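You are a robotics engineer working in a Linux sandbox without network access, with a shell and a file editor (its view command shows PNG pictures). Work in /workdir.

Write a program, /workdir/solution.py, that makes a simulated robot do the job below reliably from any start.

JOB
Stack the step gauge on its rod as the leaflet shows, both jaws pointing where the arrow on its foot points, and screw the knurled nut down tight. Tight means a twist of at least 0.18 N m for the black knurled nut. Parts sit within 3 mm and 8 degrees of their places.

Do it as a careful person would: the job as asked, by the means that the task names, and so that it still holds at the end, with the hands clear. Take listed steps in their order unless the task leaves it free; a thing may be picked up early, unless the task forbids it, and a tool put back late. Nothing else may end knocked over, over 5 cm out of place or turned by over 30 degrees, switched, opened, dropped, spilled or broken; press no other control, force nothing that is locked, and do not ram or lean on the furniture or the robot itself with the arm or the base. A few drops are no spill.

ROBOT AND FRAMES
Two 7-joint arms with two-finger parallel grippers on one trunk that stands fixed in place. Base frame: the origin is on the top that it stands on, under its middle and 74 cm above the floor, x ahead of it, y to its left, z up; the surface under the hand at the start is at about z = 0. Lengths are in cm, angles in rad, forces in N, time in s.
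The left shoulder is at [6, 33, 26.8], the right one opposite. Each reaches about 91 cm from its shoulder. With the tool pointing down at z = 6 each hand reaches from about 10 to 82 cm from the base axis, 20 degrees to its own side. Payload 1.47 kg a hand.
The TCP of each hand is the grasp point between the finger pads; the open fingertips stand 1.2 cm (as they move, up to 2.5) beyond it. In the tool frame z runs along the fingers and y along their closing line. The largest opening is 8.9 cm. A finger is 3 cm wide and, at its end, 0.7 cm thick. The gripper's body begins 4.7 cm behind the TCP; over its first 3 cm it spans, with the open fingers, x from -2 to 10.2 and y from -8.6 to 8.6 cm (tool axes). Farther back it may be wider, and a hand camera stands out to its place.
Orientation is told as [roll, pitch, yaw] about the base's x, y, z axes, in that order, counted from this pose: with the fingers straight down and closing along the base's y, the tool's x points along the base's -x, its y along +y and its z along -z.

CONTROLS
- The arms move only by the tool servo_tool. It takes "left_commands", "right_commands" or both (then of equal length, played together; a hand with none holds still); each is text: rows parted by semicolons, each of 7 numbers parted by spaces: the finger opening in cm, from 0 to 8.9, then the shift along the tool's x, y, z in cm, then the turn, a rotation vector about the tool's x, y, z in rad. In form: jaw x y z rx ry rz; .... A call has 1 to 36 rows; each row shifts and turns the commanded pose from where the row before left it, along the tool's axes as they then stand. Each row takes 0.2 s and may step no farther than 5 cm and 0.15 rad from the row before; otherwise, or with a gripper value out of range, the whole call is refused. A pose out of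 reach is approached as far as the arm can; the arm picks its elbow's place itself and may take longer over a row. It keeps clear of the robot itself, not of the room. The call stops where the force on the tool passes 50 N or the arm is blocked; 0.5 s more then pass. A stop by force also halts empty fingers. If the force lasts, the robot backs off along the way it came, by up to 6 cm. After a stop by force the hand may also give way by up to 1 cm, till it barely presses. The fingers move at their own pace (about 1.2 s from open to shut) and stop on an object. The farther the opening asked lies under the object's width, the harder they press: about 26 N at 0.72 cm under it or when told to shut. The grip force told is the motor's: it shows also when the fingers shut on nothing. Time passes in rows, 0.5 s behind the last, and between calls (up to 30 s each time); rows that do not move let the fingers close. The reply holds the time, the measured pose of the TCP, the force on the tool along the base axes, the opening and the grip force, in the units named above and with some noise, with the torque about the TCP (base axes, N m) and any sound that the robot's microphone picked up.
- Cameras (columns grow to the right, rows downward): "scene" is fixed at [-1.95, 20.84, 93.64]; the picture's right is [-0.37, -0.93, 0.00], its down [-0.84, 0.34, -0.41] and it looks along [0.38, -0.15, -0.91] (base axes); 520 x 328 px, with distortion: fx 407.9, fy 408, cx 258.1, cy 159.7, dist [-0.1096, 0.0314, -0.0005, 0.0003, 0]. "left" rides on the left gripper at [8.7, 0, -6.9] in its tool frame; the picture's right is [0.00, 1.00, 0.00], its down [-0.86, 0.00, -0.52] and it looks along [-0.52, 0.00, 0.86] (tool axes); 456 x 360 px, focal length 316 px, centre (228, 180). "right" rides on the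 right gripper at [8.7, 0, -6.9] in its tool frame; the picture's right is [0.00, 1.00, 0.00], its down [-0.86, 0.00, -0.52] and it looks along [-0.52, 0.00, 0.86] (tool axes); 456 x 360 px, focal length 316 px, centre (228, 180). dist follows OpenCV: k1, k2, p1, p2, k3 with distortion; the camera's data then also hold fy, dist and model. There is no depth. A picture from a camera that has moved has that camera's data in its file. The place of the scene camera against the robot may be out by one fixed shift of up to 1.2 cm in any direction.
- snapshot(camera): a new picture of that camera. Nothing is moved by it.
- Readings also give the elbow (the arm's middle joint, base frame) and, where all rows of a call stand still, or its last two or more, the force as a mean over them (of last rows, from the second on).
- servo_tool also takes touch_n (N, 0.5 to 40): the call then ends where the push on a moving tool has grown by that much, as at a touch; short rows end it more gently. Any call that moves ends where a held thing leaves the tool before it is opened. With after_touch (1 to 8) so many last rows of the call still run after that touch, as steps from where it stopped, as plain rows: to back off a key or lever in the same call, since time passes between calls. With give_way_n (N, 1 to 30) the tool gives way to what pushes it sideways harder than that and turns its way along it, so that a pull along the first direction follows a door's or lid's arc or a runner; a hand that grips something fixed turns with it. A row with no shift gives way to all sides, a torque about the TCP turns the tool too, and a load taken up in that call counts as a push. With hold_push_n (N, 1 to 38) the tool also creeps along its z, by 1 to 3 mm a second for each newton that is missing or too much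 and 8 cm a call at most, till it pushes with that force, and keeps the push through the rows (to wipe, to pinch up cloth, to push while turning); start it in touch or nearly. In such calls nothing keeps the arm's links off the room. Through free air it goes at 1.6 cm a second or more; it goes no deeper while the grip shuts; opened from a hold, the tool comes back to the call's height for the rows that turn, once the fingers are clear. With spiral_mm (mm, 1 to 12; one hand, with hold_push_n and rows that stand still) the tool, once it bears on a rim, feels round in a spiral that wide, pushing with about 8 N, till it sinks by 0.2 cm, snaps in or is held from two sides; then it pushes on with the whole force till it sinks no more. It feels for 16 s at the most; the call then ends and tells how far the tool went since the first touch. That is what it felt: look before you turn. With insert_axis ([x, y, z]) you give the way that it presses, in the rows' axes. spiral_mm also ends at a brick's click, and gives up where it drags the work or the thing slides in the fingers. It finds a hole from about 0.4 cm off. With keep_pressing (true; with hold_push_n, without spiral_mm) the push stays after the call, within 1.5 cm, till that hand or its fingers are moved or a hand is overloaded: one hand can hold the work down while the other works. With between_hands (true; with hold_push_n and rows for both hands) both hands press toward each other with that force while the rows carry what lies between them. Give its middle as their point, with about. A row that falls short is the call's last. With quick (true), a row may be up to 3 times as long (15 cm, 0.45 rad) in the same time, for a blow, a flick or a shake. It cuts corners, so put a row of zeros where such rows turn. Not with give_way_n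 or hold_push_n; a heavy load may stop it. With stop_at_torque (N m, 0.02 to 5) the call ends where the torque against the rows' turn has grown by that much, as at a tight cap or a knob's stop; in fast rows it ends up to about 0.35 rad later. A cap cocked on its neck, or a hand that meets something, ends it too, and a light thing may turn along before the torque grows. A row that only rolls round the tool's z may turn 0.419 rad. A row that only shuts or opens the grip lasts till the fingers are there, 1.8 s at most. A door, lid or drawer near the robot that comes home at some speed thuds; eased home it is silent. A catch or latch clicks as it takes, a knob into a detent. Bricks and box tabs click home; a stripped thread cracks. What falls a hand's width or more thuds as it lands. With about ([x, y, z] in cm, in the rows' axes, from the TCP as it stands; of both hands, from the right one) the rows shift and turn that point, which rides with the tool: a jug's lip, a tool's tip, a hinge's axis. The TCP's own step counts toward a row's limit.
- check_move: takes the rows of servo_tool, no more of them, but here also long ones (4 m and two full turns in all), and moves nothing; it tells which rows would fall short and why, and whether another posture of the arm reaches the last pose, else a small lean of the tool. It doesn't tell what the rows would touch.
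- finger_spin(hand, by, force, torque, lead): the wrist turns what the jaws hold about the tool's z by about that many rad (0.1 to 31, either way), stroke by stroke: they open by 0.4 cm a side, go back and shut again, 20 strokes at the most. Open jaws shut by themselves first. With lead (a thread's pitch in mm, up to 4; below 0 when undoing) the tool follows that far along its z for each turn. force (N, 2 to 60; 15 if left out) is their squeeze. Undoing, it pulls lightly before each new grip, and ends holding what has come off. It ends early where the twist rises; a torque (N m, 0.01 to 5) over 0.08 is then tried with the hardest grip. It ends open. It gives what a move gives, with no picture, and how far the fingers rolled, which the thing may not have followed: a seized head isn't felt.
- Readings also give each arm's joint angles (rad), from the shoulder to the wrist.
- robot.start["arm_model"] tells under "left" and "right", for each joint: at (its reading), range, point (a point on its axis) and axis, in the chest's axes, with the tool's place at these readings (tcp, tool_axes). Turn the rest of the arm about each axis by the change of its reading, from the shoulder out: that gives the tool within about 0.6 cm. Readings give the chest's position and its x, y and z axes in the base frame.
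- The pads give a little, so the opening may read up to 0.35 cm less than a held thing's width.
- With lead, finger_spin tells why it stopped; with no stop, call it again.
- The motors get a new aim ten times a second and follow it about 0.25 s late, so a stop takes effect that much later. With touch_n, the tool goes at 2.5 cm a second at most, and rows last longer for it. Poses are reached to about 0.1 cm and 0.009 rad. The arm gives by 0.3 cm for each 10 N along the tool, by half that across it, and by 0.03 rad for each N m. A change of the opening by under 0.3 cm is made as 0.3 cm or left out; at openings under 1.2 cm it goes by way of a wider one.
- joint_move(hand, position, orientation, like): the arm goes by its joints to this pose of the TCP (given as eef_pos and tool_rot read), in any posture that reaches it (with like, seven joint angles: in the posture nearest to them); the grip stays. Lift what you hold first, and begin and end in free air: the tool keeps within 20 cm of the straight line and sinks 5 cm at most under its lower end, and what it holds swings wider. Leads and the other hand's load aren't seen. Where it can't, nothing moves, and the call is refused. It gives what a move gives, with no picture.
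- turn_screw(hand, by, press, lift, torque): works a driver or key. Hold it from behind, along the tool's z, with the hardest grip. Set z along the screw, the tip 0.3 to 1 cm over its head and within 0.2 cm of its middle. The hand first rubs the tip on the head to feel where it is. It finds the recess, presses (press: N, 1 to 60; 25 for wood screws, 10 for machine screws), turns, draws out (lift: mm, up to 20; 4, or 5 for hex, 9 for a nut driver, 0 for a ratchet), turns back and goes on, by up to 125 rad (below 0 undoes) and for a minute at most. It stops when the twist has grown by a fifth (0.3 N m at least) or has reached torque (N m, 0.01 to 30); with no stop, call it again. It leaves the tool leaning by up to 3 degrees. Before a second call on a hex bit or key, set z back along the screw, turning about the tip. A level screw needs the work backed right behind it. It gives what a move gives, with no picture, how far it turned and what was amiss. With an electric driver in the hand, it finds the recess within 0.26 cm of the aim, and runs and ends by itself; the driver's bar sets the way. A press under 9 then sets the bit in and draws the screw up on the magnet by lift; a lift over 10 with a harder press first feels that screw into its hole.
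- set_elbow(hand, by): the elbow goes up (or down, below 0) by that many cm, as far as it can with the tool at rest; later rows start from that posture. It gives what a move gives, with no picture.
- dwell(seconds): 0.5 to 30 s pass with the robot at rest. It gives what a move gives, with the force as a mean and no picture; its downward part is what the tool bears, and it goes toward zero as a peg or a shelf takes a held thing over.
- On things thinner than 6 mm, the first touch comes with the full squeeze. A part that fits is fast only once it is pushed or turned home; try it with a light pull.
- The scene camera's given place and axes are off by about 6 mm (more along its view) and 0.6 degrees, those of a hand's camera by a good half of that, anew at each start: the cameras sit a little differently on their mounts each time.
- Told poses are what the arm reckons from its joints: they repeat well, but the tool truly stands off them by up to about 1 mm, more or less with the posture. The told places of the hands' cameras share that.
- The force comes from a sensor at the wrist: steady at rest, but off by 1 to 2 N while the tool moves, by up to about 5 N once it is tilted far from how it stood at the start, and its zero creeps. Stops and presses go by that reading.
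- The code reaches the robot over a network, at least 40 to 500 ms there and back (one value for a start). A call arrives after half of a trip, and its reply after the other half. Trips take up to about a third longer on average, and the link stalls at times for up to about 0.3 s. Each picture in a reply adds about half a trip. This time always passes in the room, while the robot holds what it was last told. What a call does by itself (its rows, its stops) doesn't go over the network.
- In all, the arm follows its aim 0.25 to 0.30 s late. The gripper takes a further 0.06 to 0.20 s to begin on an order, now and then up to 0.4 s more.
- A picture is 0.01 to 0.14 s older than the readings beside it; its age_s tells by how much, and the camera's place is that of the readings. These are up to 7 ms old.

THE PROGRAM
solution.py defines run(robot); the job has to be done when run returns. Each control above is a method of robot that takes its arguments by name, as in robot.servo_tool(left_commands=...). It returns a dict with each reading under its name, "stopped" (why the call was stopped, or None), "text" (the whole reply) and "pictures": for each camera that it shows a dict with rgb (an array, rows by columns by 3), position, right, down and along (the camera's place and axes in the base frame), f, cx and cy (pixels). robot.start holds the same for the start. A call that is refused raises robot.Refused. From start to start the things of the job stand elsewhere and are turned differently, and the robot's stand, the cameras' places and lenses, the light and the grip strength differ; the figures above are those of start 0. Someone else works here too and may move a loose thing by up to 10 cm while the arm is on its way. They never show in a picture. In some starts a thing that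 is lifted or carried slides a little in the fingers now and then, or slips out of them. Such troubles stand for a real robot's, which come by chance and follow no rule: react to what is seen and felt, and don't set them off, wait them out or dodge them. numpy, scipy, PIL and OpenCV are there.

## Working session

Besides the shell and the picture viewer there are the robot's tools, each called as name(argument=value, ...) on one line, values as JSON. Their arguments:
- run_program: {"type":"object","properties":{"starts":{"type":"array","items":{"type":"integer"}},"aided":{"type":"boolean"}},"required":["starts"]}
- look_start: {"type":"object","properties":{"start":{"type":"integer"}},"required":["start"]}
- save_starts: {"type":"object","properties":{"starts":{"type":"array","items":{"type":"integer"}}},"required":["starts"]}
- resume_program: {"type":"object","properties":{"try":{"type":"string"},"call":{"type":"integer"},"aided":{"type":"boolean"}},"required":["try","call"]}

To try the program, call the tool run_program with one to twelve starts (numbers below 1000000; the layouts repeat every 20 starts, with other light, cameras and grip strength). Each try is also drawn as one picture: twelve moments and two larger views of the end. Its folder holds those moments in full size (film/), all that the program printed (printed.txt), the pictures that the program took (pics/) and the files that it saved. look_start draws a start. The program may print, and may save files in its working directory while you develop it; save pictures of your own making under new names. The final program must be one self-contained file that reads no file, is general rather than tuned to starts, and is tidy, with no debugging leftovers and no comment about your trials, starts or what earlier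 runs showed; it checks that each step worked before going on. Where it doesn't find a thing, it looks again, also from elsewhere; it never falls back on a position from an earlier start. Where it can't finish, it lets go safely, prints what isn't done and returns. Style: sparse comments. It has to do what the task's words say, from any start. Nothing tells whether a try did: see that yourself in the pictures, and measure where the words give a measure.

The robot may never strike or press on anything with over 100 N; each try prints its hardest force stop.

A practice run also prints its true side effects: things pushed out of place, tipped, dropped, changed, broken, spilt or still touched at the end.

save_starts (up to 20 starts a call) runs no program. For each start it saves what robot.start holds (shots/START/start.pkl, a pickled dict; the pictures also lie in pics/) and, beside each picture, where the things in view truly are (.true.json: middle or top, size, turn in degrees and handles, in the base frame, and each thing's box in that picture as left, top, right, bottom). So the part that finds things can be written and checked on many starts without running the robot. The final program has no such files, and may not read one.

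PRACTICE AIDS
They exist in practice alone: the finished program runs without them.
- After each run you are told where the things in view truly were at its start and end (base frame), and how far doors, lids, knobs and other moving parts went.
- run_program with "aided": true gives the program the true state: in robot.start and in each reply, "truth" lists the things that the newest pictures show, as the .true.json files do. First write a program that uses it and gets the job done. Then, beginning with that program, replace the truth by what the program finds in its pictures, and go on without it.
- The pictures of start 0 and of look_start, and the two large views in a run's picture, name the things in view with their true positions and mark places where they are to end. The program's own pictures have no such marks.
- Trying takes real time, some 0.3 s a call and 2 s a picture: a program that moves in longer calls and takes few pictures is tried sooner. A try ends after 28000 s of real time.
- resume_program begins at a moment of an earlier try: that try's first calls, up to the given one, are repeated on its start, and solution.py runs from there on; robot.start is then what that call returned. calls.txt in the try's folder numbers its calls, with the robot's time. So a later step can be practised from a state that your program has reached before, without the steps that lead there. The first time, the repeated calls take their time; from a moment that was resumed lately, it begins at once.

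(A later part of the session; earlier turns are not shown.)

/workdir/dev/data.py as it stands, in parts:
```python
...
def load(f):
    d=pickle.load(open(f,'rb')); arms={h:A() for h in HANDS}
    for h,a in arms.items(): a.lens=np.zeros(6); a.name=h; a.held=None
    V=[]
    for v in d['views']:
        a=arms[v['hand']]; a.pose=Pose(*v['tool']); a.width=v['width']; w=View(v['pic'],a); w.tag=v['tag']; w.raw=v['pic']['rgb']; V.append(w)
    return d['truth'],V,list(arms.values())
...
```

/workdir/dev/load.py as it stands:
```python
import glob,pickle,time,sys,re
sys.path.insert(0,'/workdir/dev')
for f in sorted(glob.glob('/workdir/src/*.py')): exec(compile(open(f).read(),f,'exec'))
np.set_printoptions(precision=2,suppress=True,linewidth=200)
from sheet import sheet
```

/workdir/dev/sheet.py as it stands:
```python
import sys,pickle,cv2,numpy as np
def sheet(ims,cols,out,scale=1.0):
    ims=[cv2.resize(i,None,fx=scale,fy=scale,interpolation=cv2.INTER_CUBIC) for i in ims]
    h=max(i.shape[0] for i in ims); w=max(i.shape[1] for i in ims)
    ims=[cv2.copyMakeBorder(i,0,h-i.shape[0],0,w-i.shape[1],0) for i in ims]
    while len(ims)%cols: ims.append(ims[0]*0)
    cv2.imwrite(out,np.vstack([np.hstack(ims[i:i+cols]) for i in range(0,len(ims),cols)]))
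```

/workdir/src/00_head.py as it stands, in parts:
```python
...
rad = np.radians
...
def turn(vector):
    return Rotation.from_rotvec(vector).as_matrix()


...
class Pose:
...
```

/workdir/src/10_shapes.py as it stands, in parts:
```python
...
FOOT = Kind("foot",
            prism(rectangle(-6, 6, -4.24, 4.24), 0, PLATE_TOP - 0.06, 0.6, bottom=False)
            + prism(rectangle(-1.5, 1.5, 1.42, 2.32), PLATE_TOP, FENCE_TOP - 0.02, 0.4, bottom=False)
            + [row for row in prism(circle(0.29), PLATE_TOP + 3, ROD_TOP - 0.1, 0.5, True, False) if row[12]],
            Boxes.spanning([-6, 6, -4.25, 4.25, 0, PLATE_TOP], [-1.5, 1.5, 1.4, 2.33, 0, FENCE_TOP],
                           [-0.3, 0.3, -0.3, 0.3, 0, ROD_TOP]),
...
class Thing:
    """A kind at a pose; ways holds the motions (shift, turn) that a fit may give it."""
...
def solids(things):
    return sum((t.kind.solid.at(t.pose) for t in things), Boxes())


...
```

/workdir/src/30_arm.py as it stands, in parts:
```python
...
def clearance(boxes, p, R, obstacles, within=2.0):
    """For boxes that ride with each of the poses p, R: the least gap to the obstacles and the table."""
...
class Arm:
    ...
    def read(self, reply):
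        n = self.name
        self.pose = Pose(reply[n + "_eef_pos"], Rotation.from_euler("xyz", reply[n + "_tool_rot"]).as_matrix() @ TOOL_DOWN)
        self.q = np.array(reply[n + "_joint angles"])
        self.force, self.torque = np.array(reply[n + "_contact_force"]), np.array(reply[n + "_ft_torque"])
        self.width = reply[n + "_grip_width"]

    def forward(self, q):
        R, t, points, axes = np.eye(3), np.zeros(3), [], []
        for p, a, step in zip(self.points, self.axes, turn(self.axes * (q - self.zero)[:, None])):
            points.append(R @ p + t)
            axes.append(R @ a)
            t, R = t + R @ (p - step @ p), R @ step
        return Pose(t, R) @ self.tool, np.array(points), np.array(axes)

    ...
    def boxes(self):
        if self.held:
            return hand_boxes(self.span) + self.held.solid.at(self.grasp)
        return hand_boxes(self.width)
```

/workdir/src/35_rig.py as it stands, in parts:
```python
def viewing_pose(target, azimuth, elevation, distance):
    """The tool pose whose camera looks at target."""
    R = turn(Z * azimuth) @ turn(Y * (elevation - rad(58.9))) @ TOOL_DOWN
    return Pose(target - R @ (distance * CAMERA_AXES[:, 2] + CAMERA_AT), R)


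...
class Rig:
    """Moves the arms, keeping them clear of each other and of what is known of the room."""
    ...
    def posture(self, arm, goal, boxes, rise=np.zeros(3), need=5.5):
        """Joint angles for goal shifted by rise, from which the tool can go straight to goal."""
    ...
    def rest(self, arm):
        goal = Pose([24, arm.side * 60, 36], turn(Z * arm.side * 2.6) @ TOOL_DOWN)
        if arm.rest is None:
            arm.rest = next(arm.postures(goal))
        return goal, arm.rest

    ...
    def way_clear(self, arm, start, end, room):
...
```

```bash
cd /workdir && for s in 119 105; do echo == $s; grep -v '^  #' runs/009_start$s/log.txt | tail -n +12; tail -12 runs/009_start$s/log.txt | grep '#' ; done; echo == 116;  grep -v '^  #' runs/009_start116/log.txt | tail -n +12 | cut -c1-170; tail -5 runs/009_start115/log.txt
```

```text
== 119
inspect 30 mm s err [ 0.11 -0.03  0.  ] t0.0/0.0 score 10.5 0.77 2 {'10 mm': 1.4, '20 mm': 2.3, 'nut': -3.9, '15 mm': 2.8, 'colla': -3.9}
pick 30 mm steel block left lean 20 [0.   1.76 1.58] 2.4 2.4
hover 30 mm s err [ 0.09 -0.05  0.  ] t0.0/0.0 score 10.0 0.79 (7.818182425625814, 0.815291310952506)
held prior 30 mm s err [-0.08 -0.02  0.02] t0.2/0.0 score 0.0 0.00
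held fit 30 mm s err [-0.08 -0.17  0.02] t0.2/0.0 score 8.0 0.79 rot 0.0
held fit 30 mm s err [-0.19 -0.16  0.14] t0.3/0.0 score 9.7 0.89 rot -0.1
place True lean 20 [35.97 -7.67  5.17]
held prior 30 mm s err [-0.06 -0.17  0.06] t0.3/0.0 score 0.0 0.00
held fit 30 mm s err [-0.14 -0.14  0.03] t0.3/0.0 score 7.1 0.75 rot 0.0
held fit 30 mm s err [-0.24 -0.14  0.13] t0.7/0.0 score 7.7 0.78 rot 1.0
foot foot err [-0.18 -0.06 -0.06] yaw 0.16 t0.0 score 32.3 0.00 (23.793027925740468, 0.9055529284273369)
held prior 30 mm s err [-0.2  -0.06  0.06] t0.3/0.0 score 0.0 0.00
held fit 30 mm s err [-0.19 -0.07  0.06] t0.3/0.0 score 7.7 0.77 rot 0.0
held fit 30 mm s err [-0.27 -0.08  0.15] t0.7/0.0 score 8.2 0.81 rot 0.8
foot foot err [-0.17 -0.07 -0.06] yaw 0.23 t0.0 score 32.3 0.00 (25.50742004305285, 0.9358763136393872)
probe F [ 0.5  0.2 -1.1] T [-0.07  0.07  0.03] part-foot [ 0.1  0.  16.9] tilt 0 foot [35.5, -6.0, 7.3] 14.0 0
probe F [ 0.1  0.2 -1. ] T [-0.03  0.08  0.03] part-foot [ 0.1 -0.1 16. ] tilt 0 foot [35.5, -6.0, 7.3] 14.0 0
END 0 17.411627677
  #52 119s servo l [36.01, -7.77, 18.39] [-0.004, 0.349, -1.326] F [0.5, 0.1, -1.2] T [-0.06, 0.07, 0.02] w 2.41 23.5   
  #53 120s dwell l [36.01, -7.77, 18.41] [-0.004, 0.347, -1.326] F [0.5, 0.2, -1.1] T [-0.07, 0.07, 0.03] w 2.41 23.7   
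  #54 snapshot left
  #55 126s servo l [35.99, -7.87, 17.53] [0.003, 0.353, -1.323] F [0.5, 0.1, -1.2] T [-0.05, 0.06, 0.02] w 2.41 23.4 stopped in row 23 (left hand): the force on the tool changed by as much as was asked; the commanded pose now lies on the row's line, as far along as the tool got {'stopped in row 23 (left hand)': "the force on the tool changed by as much as was asked; the commanded pose now lies on the row's line, as far along as the tool got"} 
  #56 127s dwell l [35.99, -7.86, 17.5] [0.003, 0.353, -1.323] F [0.1, 0.2, -1.0] T [-0.03, 0.08, 0.03] w 2.41 23.6   
  #57 snapshot left
  #58 128s servo l [36.04, -7.77, 20.23] [0.0, 0.351, -1.325] F [0.0, -0.2, -1.3] T [-0.04, 0.05, -0.01] w 2.41 23.7   
== 105
inspect 30 mm s err [ 0.02 -0.03  0.14] t4.8/0.0 score 6.8 0.65 2 {'10 mm': 0.2, '20 mm': 2.2, 'nut': -5.2, '15 mm': 2.4, 'colla': -3.2}
pick 30 mm steel block left lean 18 [ 0.   -1.73  1.67] 2.4 2.4
hover 30 mm s err [-0.06  0.03  0.  ] t0.0/0.0 score 7.6 0.65 (9.090599890119549, 0.7694111497979935)
held prior 30 mm s err [ 0.06 -0.06  0.03] t0.2/0.0 score 0.0 0.00
held fit 30 mm s err [ 0.1  -0.07  0.05] t0.2/0.0 score 8.5 0.79 rot 0.0
held fit 30 mm s err [-0.05 -0.06  0.19] t0.3/0.0 score 9.0 0.82 rot 0.3
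place True lean 20 [27.59  5.35  5.26]
held prior 30 mm s err [ 0.17 -0.04  0.04] t0.3/0.0 score 0.0 0.00
held fit 30 mm s err [ 0.19 -0.04  0.04] t0.3/0.0 score 8.6 0.79 rot 0.0
held fit 30 mm s err [ 0.14 -0.04  0.07] t0.7/0.0 score 8.6 0.80 rot -0.9
foot foot err [ 0.08 -0.06  0.03] yaw 0.17 t0.0 score 21.2 0.00 (29.708925170721045, 0.9570264402799494)
held prior 30 mm s err [ 0.21 -0.01 -0.05] t0.2/0.0 score 0.0 0.00
held fit 30 mm s err [ 0.25 -0.04 -0.03] t0.2/0.0 score 8.4 0.78 rot 0.0
held fit 30 mm s err [ 0.13 -0.03  0.06] t0.6/0.0 score 9.1 0.82 rot -0.8
foot foot err [ 0.09 -0.08  0.03] yaw 0.14 t0.0 score 21.2 0.00 (29.150507063154393, 0.9518634988218806)
probe F [-0.2 -0.5 -0.4] T [ 0.11 -0.09  0.01] part-foot [ 0.1  0.  16.7] tilt 0 foot [26.1, 4.4, 7.3] 124.0 0
probe F [-0.7 -1.1  0.4] T [ 0.06 -0.09  0.01] part-foot [ 0.1  0.  16. ] tilt 0 foot [26.1, 4.4, 7.3] 124.0 0
END 0 15.684836134
  #55 114s servo l [27.57, 5.39, 18.44] [-0.002, 0.353, 0.595] F [-0.2, -0.4, -0.3] T [0.1, -0.1, 0.02] w 2.39 27.8   
  #56 115s dwell l [27.57, 5.39, 18.46] [-0.002, 0.353, 0.595] F [-0.2, -0.5, -0.4] T [0.11, -0.09, 0.01] w 2.39 27.6   
  #57 snapshot left
  #58 119s servo l [27.63, 5.38, 17.8] [-0.002, 0.353, 0.595] F [-0.9, -1.0, 0.4] T [0.03, -0.11, 0.03] w 2.39 27.8 stopped in row 18 (left hand): the force on the tool changed by as much as was asked; the commanded pose now lies on the row's line, as far along as the tool got {'stopped in row 18 (left hand)': "the force on the tool changed by as much as was asked; the commanded pose now lies on the row's line, as far along as the tool got"} 
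  #59 120s dwell l [27.62, 5.38, 17.8] [-0.002, 0.354, 0.595] F [-0.7, -1.1, 0.4] T [0.06, -0.09, 0.01] w 2.39 27.6   
  #60 snapshot left
  #61 122s servo l [27.64, 5.37, 20.37] [0.007, 0.346, 0.6] F [-0.2, -0.5, -0.6] T [0.1, -0.09, 0.01] w 2.39 27.9   
== 116
inspect 30 mm s err [-0.05 -0.06  0.  ] t0.0/0.0 score 11.2 0.76 2 {'10 mm': 2.7, 'nut': -8.1, '20 mm': 1.5, '15 mm': -0.0, 'colla': -4.8}
pick 30 mm steel block left lean 20 [1.76 0.   1.58] 2.4 2.4
hover 30 mm s err [-0.04 -0.06  0.  ] t0.0/0.0 score 10.0 0.77 (7.3833908551191, 0.7879621282450167)
held prior 30 mm s err [-0.02 -0.01 -0.01] t0.1/0.0 score 0.0 0.00
held fit 30 mm s err [-0.01  0.04 -0.  ] t0.1/0.0 score 10.0 0.87 rot 0.0
held fit 30 mm s err [-0.09  0.05  0.08] t0.6/0.0 score 10.4 0.89 rot -0.5
place True lean 20 [ 28.31 -10.96   5.12]
held prior 30 mm s err [0.08 0.11 0.05] t0.1/0.0 score 0.0 0.00
held fit 30 mm s err [0.04 0.02 0.03] t0.1/0.0 score 8.0 0.76 rot 0.0
held fit 30 mm s err [-0.12  0.03  0.21] t1.4/0.0 score 8.5 0.79 rot 1.3
foot foot err [-0.09  0.01 -0.03] yaw -0.23 t0.0 score 18.6 0.00 (24.51209448325304, 0.9153930397894268)
held prior 30 mm s err [0.02 0.03 0.09] t0.2/0.0 score 0.0 0.00
held fit 30 mm s err [0.04 0.03 0.1 ] t0.2/0.0 score 9.8 0.86 rot 0.0
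held fit 30 mm s err [-0.01  0.04  0.15] t0.3/0.0 score 9.8 0.86 rot -0.4
foot foot err [-0.07 -0.   -0.02] yaw -0.35 t0.0 score 18.6 0.00 (24.01420545468431, 0.9010674602306568)
probe F [-0.2 -0.2 -0.9] T [ 0.   -0.03 -0.02] part-foot [ 0.  -0.1 16.7] tilt 0 foot [27.9, -9.2, 7.3] 13.0 0
probe F [ 0.1 -0.4 -0.8] T [ 0.01  0.01 -0.02] part-foot [ 0.1 -0.1 15.6] tilt 0 foot [27.9, -9.2, 7.3] 13.0 0
probe F [-1.1  3.6  0.5] T [ 0.03  0.   -0.01] part-foot [ 0.  -0.1 11.6] tilt 0 foot [27.9, -9.2, 7.3] 13.0 0
probe F [-1.3  6.2  1. ] T [ 0.   -0.02 -0.02] part-foot [ 0.  -0.1  7.7] tilt 0 foot [27.9, -9.2, 7.3] 13.0 0
probe F [-1.2  5.1 -0.1] T [ 0.   -0.02 -0.02] part-foot [ 0.  -0.1  4.1] tilt 0 foot [27.9, -9.2, 7.3] 13.0 0
seated [-0.    0.    0.53]
probe F [-1.2  5.  -0.2] T [ 0.04  0.01 -0.01] part-foot [ 0.  -0.1  4.1] tilt 0 foot [27.9, -9.2, 7.3] 13.0 0
inspect jaw err [0.11 0.12 0.  ] t0.0/0.0 score 12.7 0.85 2 {}
pick jaw left lean 0 [-1.  -0.   2.2] 2.4 2.4
pick jaw right lean 20 [-0.74  0.    2.58] 2.4 2.4
hover jaw err [0.05 0.09 0.  ] t0.0/0.0 score 13.1 0.86 (13.378723517772325, 0.8732445474240422)
held prior jaw err [-0.08 -0.04 -0.03] t0.1/0.0 score 0.0 0.00
held fit jaw err [0.01 0.02 0.01] t0.1/0.0 score 12.6 0.85 rot 0.0
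held fit jaw err [-0.11  0.02  0.18] t1.1/0.0 score 11.4 0.85 rot -1.0
place False lean 20 [ 41.53 -48.61   3.08]
held prior jaw err [0.03 0.06 0.01] t0.2/0.0 score 0.0 0.00
held fit jaw err [0.02 0.05 0.01] t0.2/0.0 score 13.3 0.88 rot 0.0
held fit jaw err [-0.11  0.05  0.18] t1.5/0.0 score 12.4 0.89 rot -1.5
inspect jaw err [ 0.05  0.06 -0.18] t1.2/0.0 score 14.5 0.88 2 {}
pick jaw right lean 0 [-1.   0.   2.4] 2.4 2.4
hover jaw err [ 0.06  0.08 -0.16] t1.1/0.0 score 13.2 0.85 (9.768056370635367, 0.736125677263516)
held prior jaw err [-0.03  0.    0.21] t1.3/0.0 score 0.0 0.00
held fit jaw err [-0.08  0.04  0.2 ] t1.3/0.0 score 12.0 0.86 rot 0.0
held fit jaw err [-0.12  0.04  0.27] t1.7/0.0 score 12.4 0.88 rot -1.2
place False lean 0 [ 42.69 -48.88   2.78]
held prior jaw err [-0.19  0.08  0.2 ] t0.2/1.0 score 0.0 0.00
held fit jaw err [-0.17  0.07  0.2 ] t0.2/1.0 score 12.1 0.87 rot 0.0
held fit jaw err [-0.22  0.07  0.26] t1.0/1.0 score 12.3 0.87 rot -1.1
inspect jaw err [0.07 0.09 0.  ] t0.0/0.0 score 12.3 0.77 2 {}
pick jaw right lean 0 [-3.7  0.   2.2] 2.4 2.4
hover jaw err [0.07 0.1  0.  ] t0.0/0.0 score 11.0 0.74 (8.546504729027014, 0.6953830161640935)
held prior jaw err [-0.1  -0.04 -0.05] t0.1/0.0 score 0.0 0.00
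held fit jaw err [ 0.1  -0.06 -0.05] t0.1/0.0 score 9.2 0.76 rot 0.0
held fit jaw err [-0.16 -0.04  0.17] t0.4/0.0 score 10.4 0.82 rot 0.3
place True lean -0 [ 24.21 -10.1    7.9 ]
held prior jaw err [-0.2   0.04  0.24] t0.2/0.0 score 0.0 0.00
held fit jaw err [-0.23  0.11  0.24] t0.2/0.0 score 9.4 0.80 rot 0.0
held fit jaw err [-0.24  0.11  0.29] t1.0/0.0 score 10.5 0.85 rot -1.2
foot foot err [-0.09  0.03  0.  ] yaw -0.11 t0.0 score 18.6 0.00 (30.493849127213426, 0.8722402336112827)
held prior jaw err [-0.23  0.04  0.31] t0.1/1.0 score 0.0 0.00
held fit jaw err [-0.2   0.05  0.31] t0.1/1.0 score 10.1 0.83 rot 0.0
held fit jaw err [-0.15  0.05  0.22] t1.2/1.0 score 9.6 0.81 rot 1.2
foot foot err [-0.08  0.03 -0.  ] yaw -0.11 t0.0 score 18.6 0.00 (24.28928296503894, 0.8411675597125808)
probe F [ 0.2  0.3 -1.2] T [-0.06  0.06  0.01] part-foot [-0.05 -0.05 16.  ] tilt 1 foot [27.9, -9.2, 7.3] 13.0 0
probe F [1.9 0.5 1.2] T [-0.03 -0.07  0.  ] part-foot [-0.05 -0.05 15.  ] tilt 1 foot [27.9, -9.2, 7.3] 13.0 0
probe F [4.7 0.8 0.1] T [-0.02 -0.08 -0.01] part-foot [-0.05 -0.05 12.1 ] tilt 1 foot [27.9, -9.2, 7.3] 13.0 0
probe F [ 5.5  1.8 -1.7] T [-0.01 -0.02  0.03] part-foot [-0.05 -0.05 10.2 ] tilt 1 foot [27.9, -9.2, 7.3] 13.0 0
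probe F [6.2 0.4 0.9] T [ 0.   -0.08 -0.02] part-foot [-0.05 -0.05  6.4 ] tilt 1 foot [27.9, -9.2, 7.3] 13.0 0
seated [ 0.07  0.03 -0.03]
probe F [ 7.3  1.8 -2.8] T [0.03 0.01 0.03] part-foot [-0.05 -0.05  5.8 ] tilt 0 foot [27.9, -9.2, 7.3] 13.0 0
inspect 20 mm c err [-0.07  0.07  0.  ] t0.0/0.0 score 11.1 0.89 2 {'10 mm': 1.8, 'nut': -6.7, '15 mm': 6.6, 'colla': -5.0}
pick 20 mm ceramic block left lean 20 [ 0.   -1.76  2.08] 2.4 2.4
hover 20 mm c err [-0.06  0.07  0.  ] t0.0/0.0 score 10.9 0.91 (10.085805706900306, 0.9693831464257185)
held prior 20 mm c err [ 0.08 -0.03 -0.01] t0.1/0.0 score 0.0 0.00
held fit 20 mm c err [ 0.05  0.01 -0.02] t0.1/0.0 score 7.0 0.77 rot 0.0
held fit 20 mm c err [-0.06  0.01  0.13] t1.6/0.0 score 7.6 0.81 rot -1.6
place True lean 20 [ 28.32 -10.86   8.98]
  REFUSED joint_move left it found no way there; nothing moved {'position': [28.323, -10.862, 23.0], 'like': [0.236, 0.813, 1.369, 1.481, -0.706, 1.825, -2.877]} from [1.
place True lean 20 [ 28.32 -10.86   8.98]
held prior 20 mm c err [0.01 0.04 0.05] t0.1/0.0 score 0.0 0.00
held fit 20 mm c err [ 0.01 -0.03  0.05] t0.1/0.0 score 6.6 0.75 rot 0.0
held fit 20 mm c err [-0.02 -0.02  0.08] t1.7/0.0 score 6.7 0.76 rot -1.7
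foot foot err [-0.1   0.02 -0.04] yaw -0.19 t0.0 score 18.6 0.00 (24.32558478054723, 0.8963476026518103)
held prior 20 mm c err [-0.01 -0.   -0.  ] t0.1/0.0 score 0.0 0.00
held fit 20 mm c err [-0.01 -0.01 -0.  ] t0.1/0.0 score 7.7 0.82 rot 0.0
held fit 20 mm c err [-0.07 -0.01  0.06] t0.9/0.0 score 8.0 0.84 rot -0.9
foot foot err [-0.1   0.02 -0.04] yaw -0.25 t0.0 score 18.6 0.00 (22.277967154523363, 0.8850793994209127)
probe F [-0.1  0.1 -0.7] T [-0.02 -0.01  0.  ] part-foot [ 0.1 -0.1 16.2] tilt 0 foot [27.9, -9.2, 7.3] 13.0 0
probe F [-0.1  1.1 -0.1] T [0.02 0.03 0.01] part-foot [ 0.1 -0.2 15.5] tilt 0 foot [27.9, -9.2, 7.3] 13.0 0
END 2 22.215908527
  #102 246s joint l [19.7, 13.39, 9.25] [0.002, 0.218, -0.222] F [0.0, -0.1, -0.8] T [0.01, 0.01, 0.0] w 3.17 0.0   dq 0.00
  #103 snapshot left
  #104 250s joint l [23.9, 59.98, 36.03] [0.0, 0.001, 2.602] F [-0.1, -0.1, -0.3] T [0.01, -0.01, 0.0] w 3.17 0.0   dq 0.05
  #105 252s joint r [29.39, 4.39, 9.98] [-0.115, 0.161, 0.853] F [7.8, -1.6, 3.4] T [-0.09, -0.16, 0.32] w 8.93 0.3 stopped (right hand): the force on the tool passed its limit at 50 N (the readings are from after the stop); the commanded pose is now the measured one {'stops so far': '1, the hardest at 50 N', 'stopped (right hand)': 'the force on the tool passed its limit at 50 N (the readings are from after the stop); the commanded pose is now the measured one'} dq 0.18
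END 0 28.738115327
```

```bash
cd /workdir && tail -n +28 runs/009_start115/log.txt | grep -v snapshot | cut -c1-150 | awk '{ if ($1 ~ /^#/) print $1,$2,$3,$4,$5,$6,$7,$8,$9,$10,$(NF-1),$NF; else print }' | tail -75; grep REFUSED runs/009*/log.txt
```

```text
#40 96s joint l [23.97, 59.98, 36.02] [0.002, 0.004, 2.599] dq 0.05
#41 100s joint r [39.87, 24.03, 28.97] [-0.114, 1.046, -2.962] dq 0.03
#42 102s joint r [39.86, 24.0, 9.58] [-0.115, 1.046, -2.969] dq 0.01
hover 30 mm s err [-0.02  0.17 -0.03] t88.5/90.0 score 6.4 0.64 (1.4988406016386335, 0.4213529942336601)
#44 103s servo r [39.84, 24.01, 9.61] [-0.112, 1.02, -2.953] 3.17 0.1
#45 107s servo r [39.87, 24.3, 3.56] [-0.108, 1.017, -2.945] 3.17 0.1
#46 109s servo r [39.86, 24.31, 3.61] [-0.106, 1.019, -2.944] 2.41 23.3
#47 111s servo r [39.94, 24.02, 9.55] [-0.108, 1.015, -2.944] 2.41 23.1
held prior 30 mm s err [-0.1  -0.04  0.03] t88.3/90.0 score 0.0 0.00
held fit 30 mm s err [-0.07  0.1   0.09] t88.3/90.0 score 5.8 0.74 rot 0.0
held fit 30 mm s err [ 0.1   0.11 -0.09] t89.3/90.0 score 5.7 0.74 rot 2.4
place True lean -30 [27.73 -0.34  5.68]
  REFUSED joint_move right it found no way there; nothing moved {'position': [27.728, -0.34, 20.785], 'like': [1.175, -0.359, 0.025, 2.554, -0.653, 0.
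#49 113s joint r [39.99, 23.87, 15.91] [-0.106, 1.016, -2.944] dq 0.00
  REFUSED joint_move right it found no way there; nothing moved {'position': [27.728, -0.34, 20.785], 'like': [1.175, -0.359, 0.025, 2.554, -0.653, 0.
place True lean -30 [27.73 -0.34  5.68]
  REFUSED joint_move right it found no way there; nothing moved {'position': [27.728, -0.34, 20.785], 'like': [1.175, -0.359, 0.025, 2.554, -0.653, 0.
  REFUSED joint_move right it found no way there; nothing moved {'position': [27.728, -0.34, 20.785], 'like': [1.175, -0.359, 0.025, 2.554, -0.653, 0.
place False lean -30 [20.25 14.31  3.68]
#50 117s joint r [20.25, 14.37, 16.01] [-0.002, -0.518, -2.852] dq 0.00
#51 118s joint r [20.23, 14.3, 9.7] [0.0, -0.522, -2.852] dq 0.01
held prior 30 mm s err [-0.05  0.1   0.02] t0.1/175.0 score 0.0 0.00
held fit 30 mm s err [-0.03  0.16  0.05] t0.1/175.0 score 3.9 0.61 rot 0.0
held fit 30 mm s err [ 0.18  0.16 -0.03] t5.5/175.0 score 6.5 0.82 rot 5.4
#53 121s servo r [20.24, 14.29, 4.9] [0.002, -0.524, -2.852] 2.41 23.3
#54 126s servo r [20.22, 14.29, 3.83] [0.002, -0.525, -2.852] hand): th
#55 127s servo r [20.23, 14.3, 3.83] [0.002, -0.525, -2.852] 3.17 0.0
#56 129s servo r [20.16, 14.31, 9.87] [0.002, -0.524, -2.852] 3.17 0.0
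#57 131s servo r [20.16, 14.3, 9.82] [0.002, -0.525, -2.852] 8.89 0.0
#58 135s joint r [23.93, -60.03, 35.98] [-0.003, 0.003, -2.602] dq 0.05
#59 138s joint l [19.71, 13.11, 9.25] [0.0, 0.221, -0.23] dq 0.01
#61 142s joint l [23.97, 60.01, 36.0] [-0.003, 0.0, 2.602] dq 0.05
#62 145s joint r [18.08, 13.56, 23.06] [-0.005, 0.021, 1.349] dq 0.02
#63 146s joint r [18.21, 13.55, 9.37] [0.0, 0.023, 1.342] dq 0.00
inspect 30 mm s err [ 0.09 -0.09 -0.  ] t0.7/175.0 score 4.0 0.52 2 {'10 mm': -4.6, 'nut': -3.4, '20 mm': 2.1, '15 mm': -2.1, 'colla': -4.1}
pick 30 mm steel block left lean 21 [-1.76  0.   -1.59] 2.4 2.4
#65 149s servo l [23.98, 60.0, 35.99] [-0.003, -0.002, 2.601] 3.17 0.0
#66 151s joint r [18.16, 13.51, 15.99] [0.0, 0.015, 1.341] dq 0.01
#67 153s joint r [23.95, -59.99, 36.03] [0.0, 0.0, -2.599] dq 0.05
#68 158s joint l [18.58, 11.8, 9.13] [-0.007, 0.359, -1.293] dq 0.04
hover 30 mm s err [ 0.1  -0.05 -0.1 ] t0.0/175.0 score 2.1 0.42 (-1.8371731694333504, 0.21543822021798906)
MISSING the 30 mm steel block is not where it was
#70 163s joint l [23.96, 59.99, 36.02] [0.002, 0.002, 2.599] dq 0.05
#71 166s joint r [29.09, -15.98, 41.48] [0.0, 0.328, 0.002] dq 0.01
#73 169s joint r [23.98, -60.05, 35.98] [0.0, 0.003, -2.603] dq 0.05
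#74 172s joint l [29.05, 15.98, 41.45] [0.0, 0.332, 0.003] dq 0.01
fixtures [29.9, 70.6, 1.4, 2.0]
#76 181s joint l [29.92, 24.99, 24.2] [0.0, 0.124, -1.293] dq 0.03
#78 188s joint l [25.82, 17.38, 24.1] [-0.002, 0.124, 0.309] dq 0.00
#80 191s joint l [33.32, 13.42, 24.11] [0.002, 0.122, 1.855] dq 0.01
#82 194s joint l [37.43, 20.98, 24.11] [0.004, 0.123, -2.844] dq 0.02
#84 199s joint l [26.48, 3.61, 21.12] [-0.002, -0.121, -0.805] dq 0.03
#86 202s joint l [26.45, -4.11, 21.04] [0.002, -0.124, 0.801] dq 0.06
#88 206s joint l [23.98, 60.0, 36.0] [-0.002, 0.0, 2.6] dq 0.05
#89 211s joint r [32.48, -29.38, 24.11] [-0.004, 0.124, 1.105] dq 0.03
#91 218s joint r [29.85, -21.08, 24.13] [0.003, 0.124, -0.503] dq 0.01
#93 221s joint r [38.04, -18.59, 24.06] [0.002, 0.126, -2.054] dq 0.01
#95 224s joint r [40.54, -26.88, 24.17] [0.001, 0.124, 2.648] dq 0.02
#97 228s joint r [26.38, 3.66, 21.07] [-0.002, -0.124, -0.798] dq 0.13
#99 231s joint r [26.43, -4.08, 21.07] [-0.003, -0.122, 0.801] dq 0.03
lens [array([-0.09,  0.24,  0.37,  0.  ,  0.  , -0.  ]), array([-0.38, -0.26, -0.58,  0.  , -0.  ,  0.  ])]
survey foot err [ 0.02 -0.03 -0.  ] yaw -0.12 t0.0 score 29.9 0.00
survey jaw err [ 0.1  -0.09  0.  ] t0.0/0.0 score 13.4 0.82
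survey jaw err [ 0.04 -0.09  0.  ] t0.0/0.0 score 13.4 0.80
survey 15 mm s err [ 0.07  0.11 -0.05] t0.0/0.0 score 8.9 0.76
survey collar err [ 0.14 -0.07  0.  ] t0.0/0.0 score 7.9 0.89
survey 30 mm s err [ 0.21  0.18 -0.1 ] t0.0/175.0 score 7.7 0.69
survey 20 mm c err [0.07 0.06 0.  ] t0.0/0.0 score 10.2 0.91
survey nut err [ 0.03 -0.03  0.  ] t0.0/0.0 score 7.6 0.81
survey 10 mm c err [0.1  0.08 0.  ] t90.0/90.0 score 6.3 0.69
#101 243s joint r [23.96, -60.02, 36.0] [0.0, 0.002, -2.599] dq 0.05
#102 246s joint l [19.7, 13.39, 9.25] [0.002, 0.218, -0.222] dq 0.00
#104 250s joint l [23.9, 59.98, 36.03] [0.0, 0.001, 2.602] dq 0.05
#105 252s joint r [29.39, 4.39, 9.98] [-0.115, 0.161, 0.853] force on
END 0 28.738115327
runs/009_start115/log.txt:  REFUSED joint_move right it found no way there; nothing moved {'position': [27.728, -0.34, 20.785], 'like': [1.175, -0.359, 0.025, 2.554, -0.653, 0.857, -1.524]} from [0.789, 0.67, 0.492, 1.838, -1.855, 0.935, 2.304]
runs/009_start115/log.txt:  REFUSED joint_move right it found no way there; nothing moved {'position': [27.728, -0.34, 20.785], 'like': [1.175, -0.359, 0.025, 2.554, -0.653, 0.857, -1.524]} from [0.75, 0.536, 0.529, 1.861, -1.733, 0.906, 2.178]
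runs/009_start115/log.txt:  REFUSED joint_move right it found no way there; nothing moved {'position': [27.728, -0.34, 20.785], 'like': [1.175, -0.359, 0.025, 2.554, -0.653, 0.857, -1.524]} from [0.75, 0.536, 0.529, 1.861, -1.733, 0.906, 2.178]
runs/009_start115/log.txt:  REFUSED joint_move right it found no way there; nothing moved {'position': [27.728, -0.34, 20.785], 'like': [1.175, -0.359, 0.025, 2.554, -0.653, 0.857, -1.524]} from [0.75, 0.536, 0.529, 1.861, -1.733, 0.906, 2.178]
runs/009_start116/log.txt:  REFUSED joint_move left it found no way there; nothing moved {'position': [28.323, -10.862, 23.0], 'like': [0.236, 0.813, 1.369, 1.481, -0.706, 1.825, -2.877]} from [1.395, -0.74, -0.798, 2.442, -0.347, 1.609, -2.628]
```

View /workdir/runs/009_start115/film.png

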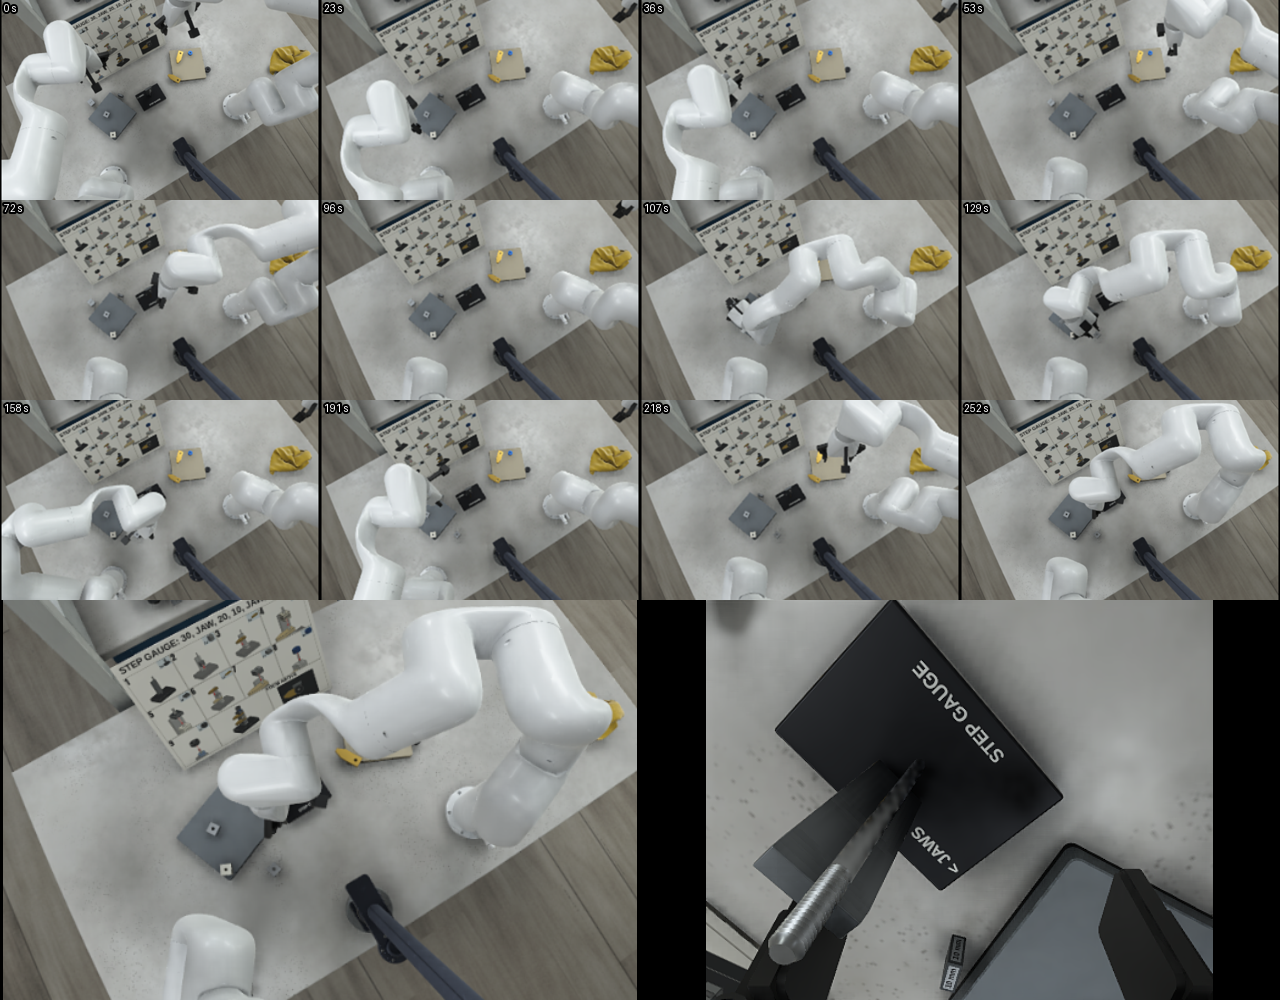

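```bash
cd /workdir && tail -4 runs/009_start115/calls.txt | cut -c1-400; cat > solution.py <<'E'
def run(robot):
    print(robot.start['right_joint angles'], robot.start['right_eef_pos'], robot.start['text'])
E
```

```text
102 245.8 s joint_move
103 246.1 s snapshot
104 249.7 s joint_move
105 252.2 s joint_move
```

resume_program(try="009_start115", call=109)

```text
refused: call: 1 to 105 in that try
```

resume_program(try="009_start115", call=105)

```text
start 115: the program ran to its end; ended at 250 s after 0 calls; force stops 2, the hardest at 50 N; side effects: sg foot is still touched; picture: runs/010_start115/film.png
truly, at the start (base frame, cm): step gauge foot middle [30.1, -0.2, 7.3], turned -90.0 degrees; tall steel stacking block middle [41.8, 24.9, 1.2], turned -146.0 degrees; measuring jaw middle [40.1, -22.0, 2.3], turned -48.0 degrees; white ceramic stacking block middle [23.3, 22.9, 2.8], turned -113.0 degrees; grey carbide stacking block middle [37.9, 11.5, 1.2], turned -143.0 degrees; measuring jaw middle [32.3, -14.2, 2.3], turned -150.0 degrees; short steel stacking block middle [32.9, 21.2, 2.6], turned -55.0 degrees; blue thrust collar middle [39.2, -27.9, 2.3], turned -136.0 degrees; black knurled nut middle [28.1, -31.2, 0.8], turned 112.0 degrees; step gauge leaflet middle [59.4, 0.3, 13.3], turned -89.0 degrees; grey step gauge board middle [31.4, 19.4, 0.9], turned -68.0 degrees; beige step gauge board middle [35.3, -23.9, 0.9], turned -113.0 degrees
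truly, at the end (base frame, cm): 
[0.148, 0.052, 0.714, 2.269, -0.415, 1.084, -2.733] [36.85, -7.72, 13.65] time_s: 249.4
left_eef_pos: [23.97, 59.99, 36.0]
left_tool_rot: [0.003, -0.002, 2.602]
left_contact_force: [0.2, -0.3, -0.5]
left_ft_torque: [0.04, 0.02, 0.0]
left_grip_width: 3.17
left_grasp_force: 0.0
left_joint angles: [-0.929, -0.51, -0.038, 2.136, -0.021, 1.518, -1.501]
left_elbow: [0.01, 25.3, 54.89]
right_eef_pos: [36.85, -7.72, 13.65]
right_tool_rot: [-0.365, 0.143, 0.672]
right_contact_force: [2.6, -4.8, 1.7]
right_ft_torque: [0.1, -0.08, -0.02]
right_grip_width: 8.89
right_grasp_force: 0.3
right_joint angles: [0.148, 0.052, 0.714, 2.269, -0.415, 1.084, -2.733]
right_elbow: [10.91, -28.79, 55.89]
chest position: [-0.01, -0.01, 26.8]
chest axes: [[1.0, 0.0001, 0.0], [-0.0001, 1.0, 0.0], [0.0, 0.0, 1.0]]
stops so far: 2, the hardest at 50 N
stopped (right hand): the force on the tool passed its limit at 50 N (the readings are from after the stop); the commanded pose is now the measured one
```

```bash
cd /workdir && export OMP_NUM_THREADS=1 OPENBLAS_NUM_THREADS=1; ls runs/009_start115 runs/010_start115; python3 - <<'E'
exec(open('/workdir/dev/load.py').read())
class R_: pass
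r=R_(); r.start=pickle.load(open('/workdir/shots/15/start.pkl','rb'))
foot=Thing(FOOT,Pose([30.1,-.2,0],turn(Z*rad(-90))))
rig=Rig(r,lambda:solids([foot])); arm=rig.arms[1]; q0=rig.rest(arm)[1]; rig.arms[0].q=rig.rest(rig.arms[0])[1]
print(q0)
for az in (.6,.8,1.0,1.2):
    g=viewing_pose(np.array([20.2,14.3,1.8]),az,rad(60),17)
    q=rig.posture(arm,g,arm.boxes())
    print(az,g.p,q, q is not None and rig.way_clear(arm,q0,q,rig.obstacles()))
    if q is not None and az==1.0:
        for s in np.linspace(.5,1,11):
            qq=q0+s*(q-q0); P=arm.forward(qq)[0]; print(' ',qq,P.p,clearance(arm.boxes(),P.p,P.R,rig.obstacles()))
E
```

```text
runs/009_start115:
calls.txt
film
film.png
held.pkl
log.txt
pics
printed.txt
solution.py

runs/010_start115:
calls.txt
film
film.png
printed.txt
solution.py
[-0.98 -0.51  0.    2.14  0.    1.51 -1.52]
0.6 [20.25 14.33  9.45] [ 0.64  0.34  0.66  2.1  -0.27  0.8  -2.27] False
0.8 [20.24 14.34  9.45] [ 1.11  0.28  0.17  2.1  -0.05  0.78 -2.63] False
1.0 [20.23 14.35  9.45] [ 0.9   0.3   0.39  2.1  -0.15  0.79 -2.76] False
  [-0.04 -0.11  0.19  2.12 -0.07  1.15 -2.14] [ 49.1  -27.85  24.04] [2.]
  [ 0.05 -0.07  0.21  2.12 -0.08  1.12 -2.2 ] [ 49.05 -22.84  22.62] [2.]
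  [ 0.15 -0.03  0.23  2.12 -0.09  1.08 -2.26] [ 48.36 -17.77  21.19] [2.]
  [ 0.24  0.01  0.25  2.11 -0.1   1.04 -2.33] [ 47.   -12.72  19.73] [2.]
  [ 0.34  0.05  0.27  2.11 -0.1   1.01 -2.39] [44.97 -7.79 18.26] [2.]
  [ 0.43  0.09  0.29  2.11 -0.11  0.97 -2.45] [42.29 -3.07 16.78] [2.]
  [ 0.53  0.13  0.31  2.11 -0.12  0.94 -2.51] [38.97  1.35 15.3 ] [2.]
  [ 0.62  0.17  0.33  2.11 -0.13  0.9  -2.57] [35.05  5.38 13.82] [2.]
  [ 0.71  0.21  0.35  2.1  -0.13  0.86 -2.63] [30.57  8.94 12.35] [1.99]
  [ 0.81  0.26  0.37  2.1  -0.14  0.83 -2.7 ] [25.61 11.96 10.89] [2.]
  [ 0.9   0.3   0.39  2.1  -0.15  0.79 -2.76] [20.23 14.35  9.45] [2.]
1.2 [20.22 14.35  9.45] [ 0.64  0.35  0.66  2.09 -0.29  0.81 -2.86] True
```

```bash
cd /workdir && ls runs/009_start115/pics | grep png | tr '\n' ' '; python3 - <<'E'
import cv2,glob,sys
sys.path.insert(0,'dev')
from sheet import sheet
fs=sorted(glob.glob('runs/009_start115/pics/*.png'))
fs=[f for f in fs if int(f.split('/')[-1][:3]) in (43,48,52,60,64,69)]
print(fs)
if fs: sheet([cv2.imread(f) for f in fs],3,'v/a.png',1.3)
E
```

```text
000_left.png 000_right.png 000_scene.png 006_right.png 010_left.png 013_left.png 016_left.png 018_left.png 021_left.png 024_left.png 026_left.png 031_right.png 034_right.png 036_right.png 039_right.png 041_right.png 044_right.png 048_left.png 051_left.png 058_right.png 064_right.png 073_right.png 084_left.png 089_right.png 095_left.png 098_right.png 102_left.png 105_left.png 107_left.png 110_left.png 112_left.png 114_left.png 117_left.png 120_right.png 123_right.png 125_right.png 127_right.png 129_right.png 132_right.png 136_left.png ['runs/009_start115/pics/048_left.png', 'runs/009_start115/pics/064_right.png']
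```

```bash
cd /workdir && cat > dev/pics.py <<'E'
import cv2,glob,sys,re
sys.path.insert(0,'/workdir/dev')
from sheet import sheet
d=sys.argv[1]; d=d if '/' in d else glob.glob('/workdir/runs/'+d+'*')[0]
ns=[int(m) for m in re.findall(r'#(\d+) snapshot',open(d+'/log.txt').read())]
fs=[f for f in sorted(glob.glob(d+'/pics/*.png'),key=lambda f:int(f.split('/')[-1].split('_')[0])) if not f.split('/')[-1].startswith('000')]
want=[int(a) for a in sys.argv[2:]]
ims=[cv2.putText(cv2.imread(fs[ns.index(n)]),str(n),(5,20),0,.7,(0,0,255),2) for n in want]
sheet(ims,min(3,len(ims)),'/workdir/v/a.png',1.3 if len(ims)>2 else 1.8)
E
python3 dev/pics.py 009_start115 43 48 52 60 64 69
```

```text
(no output)
```

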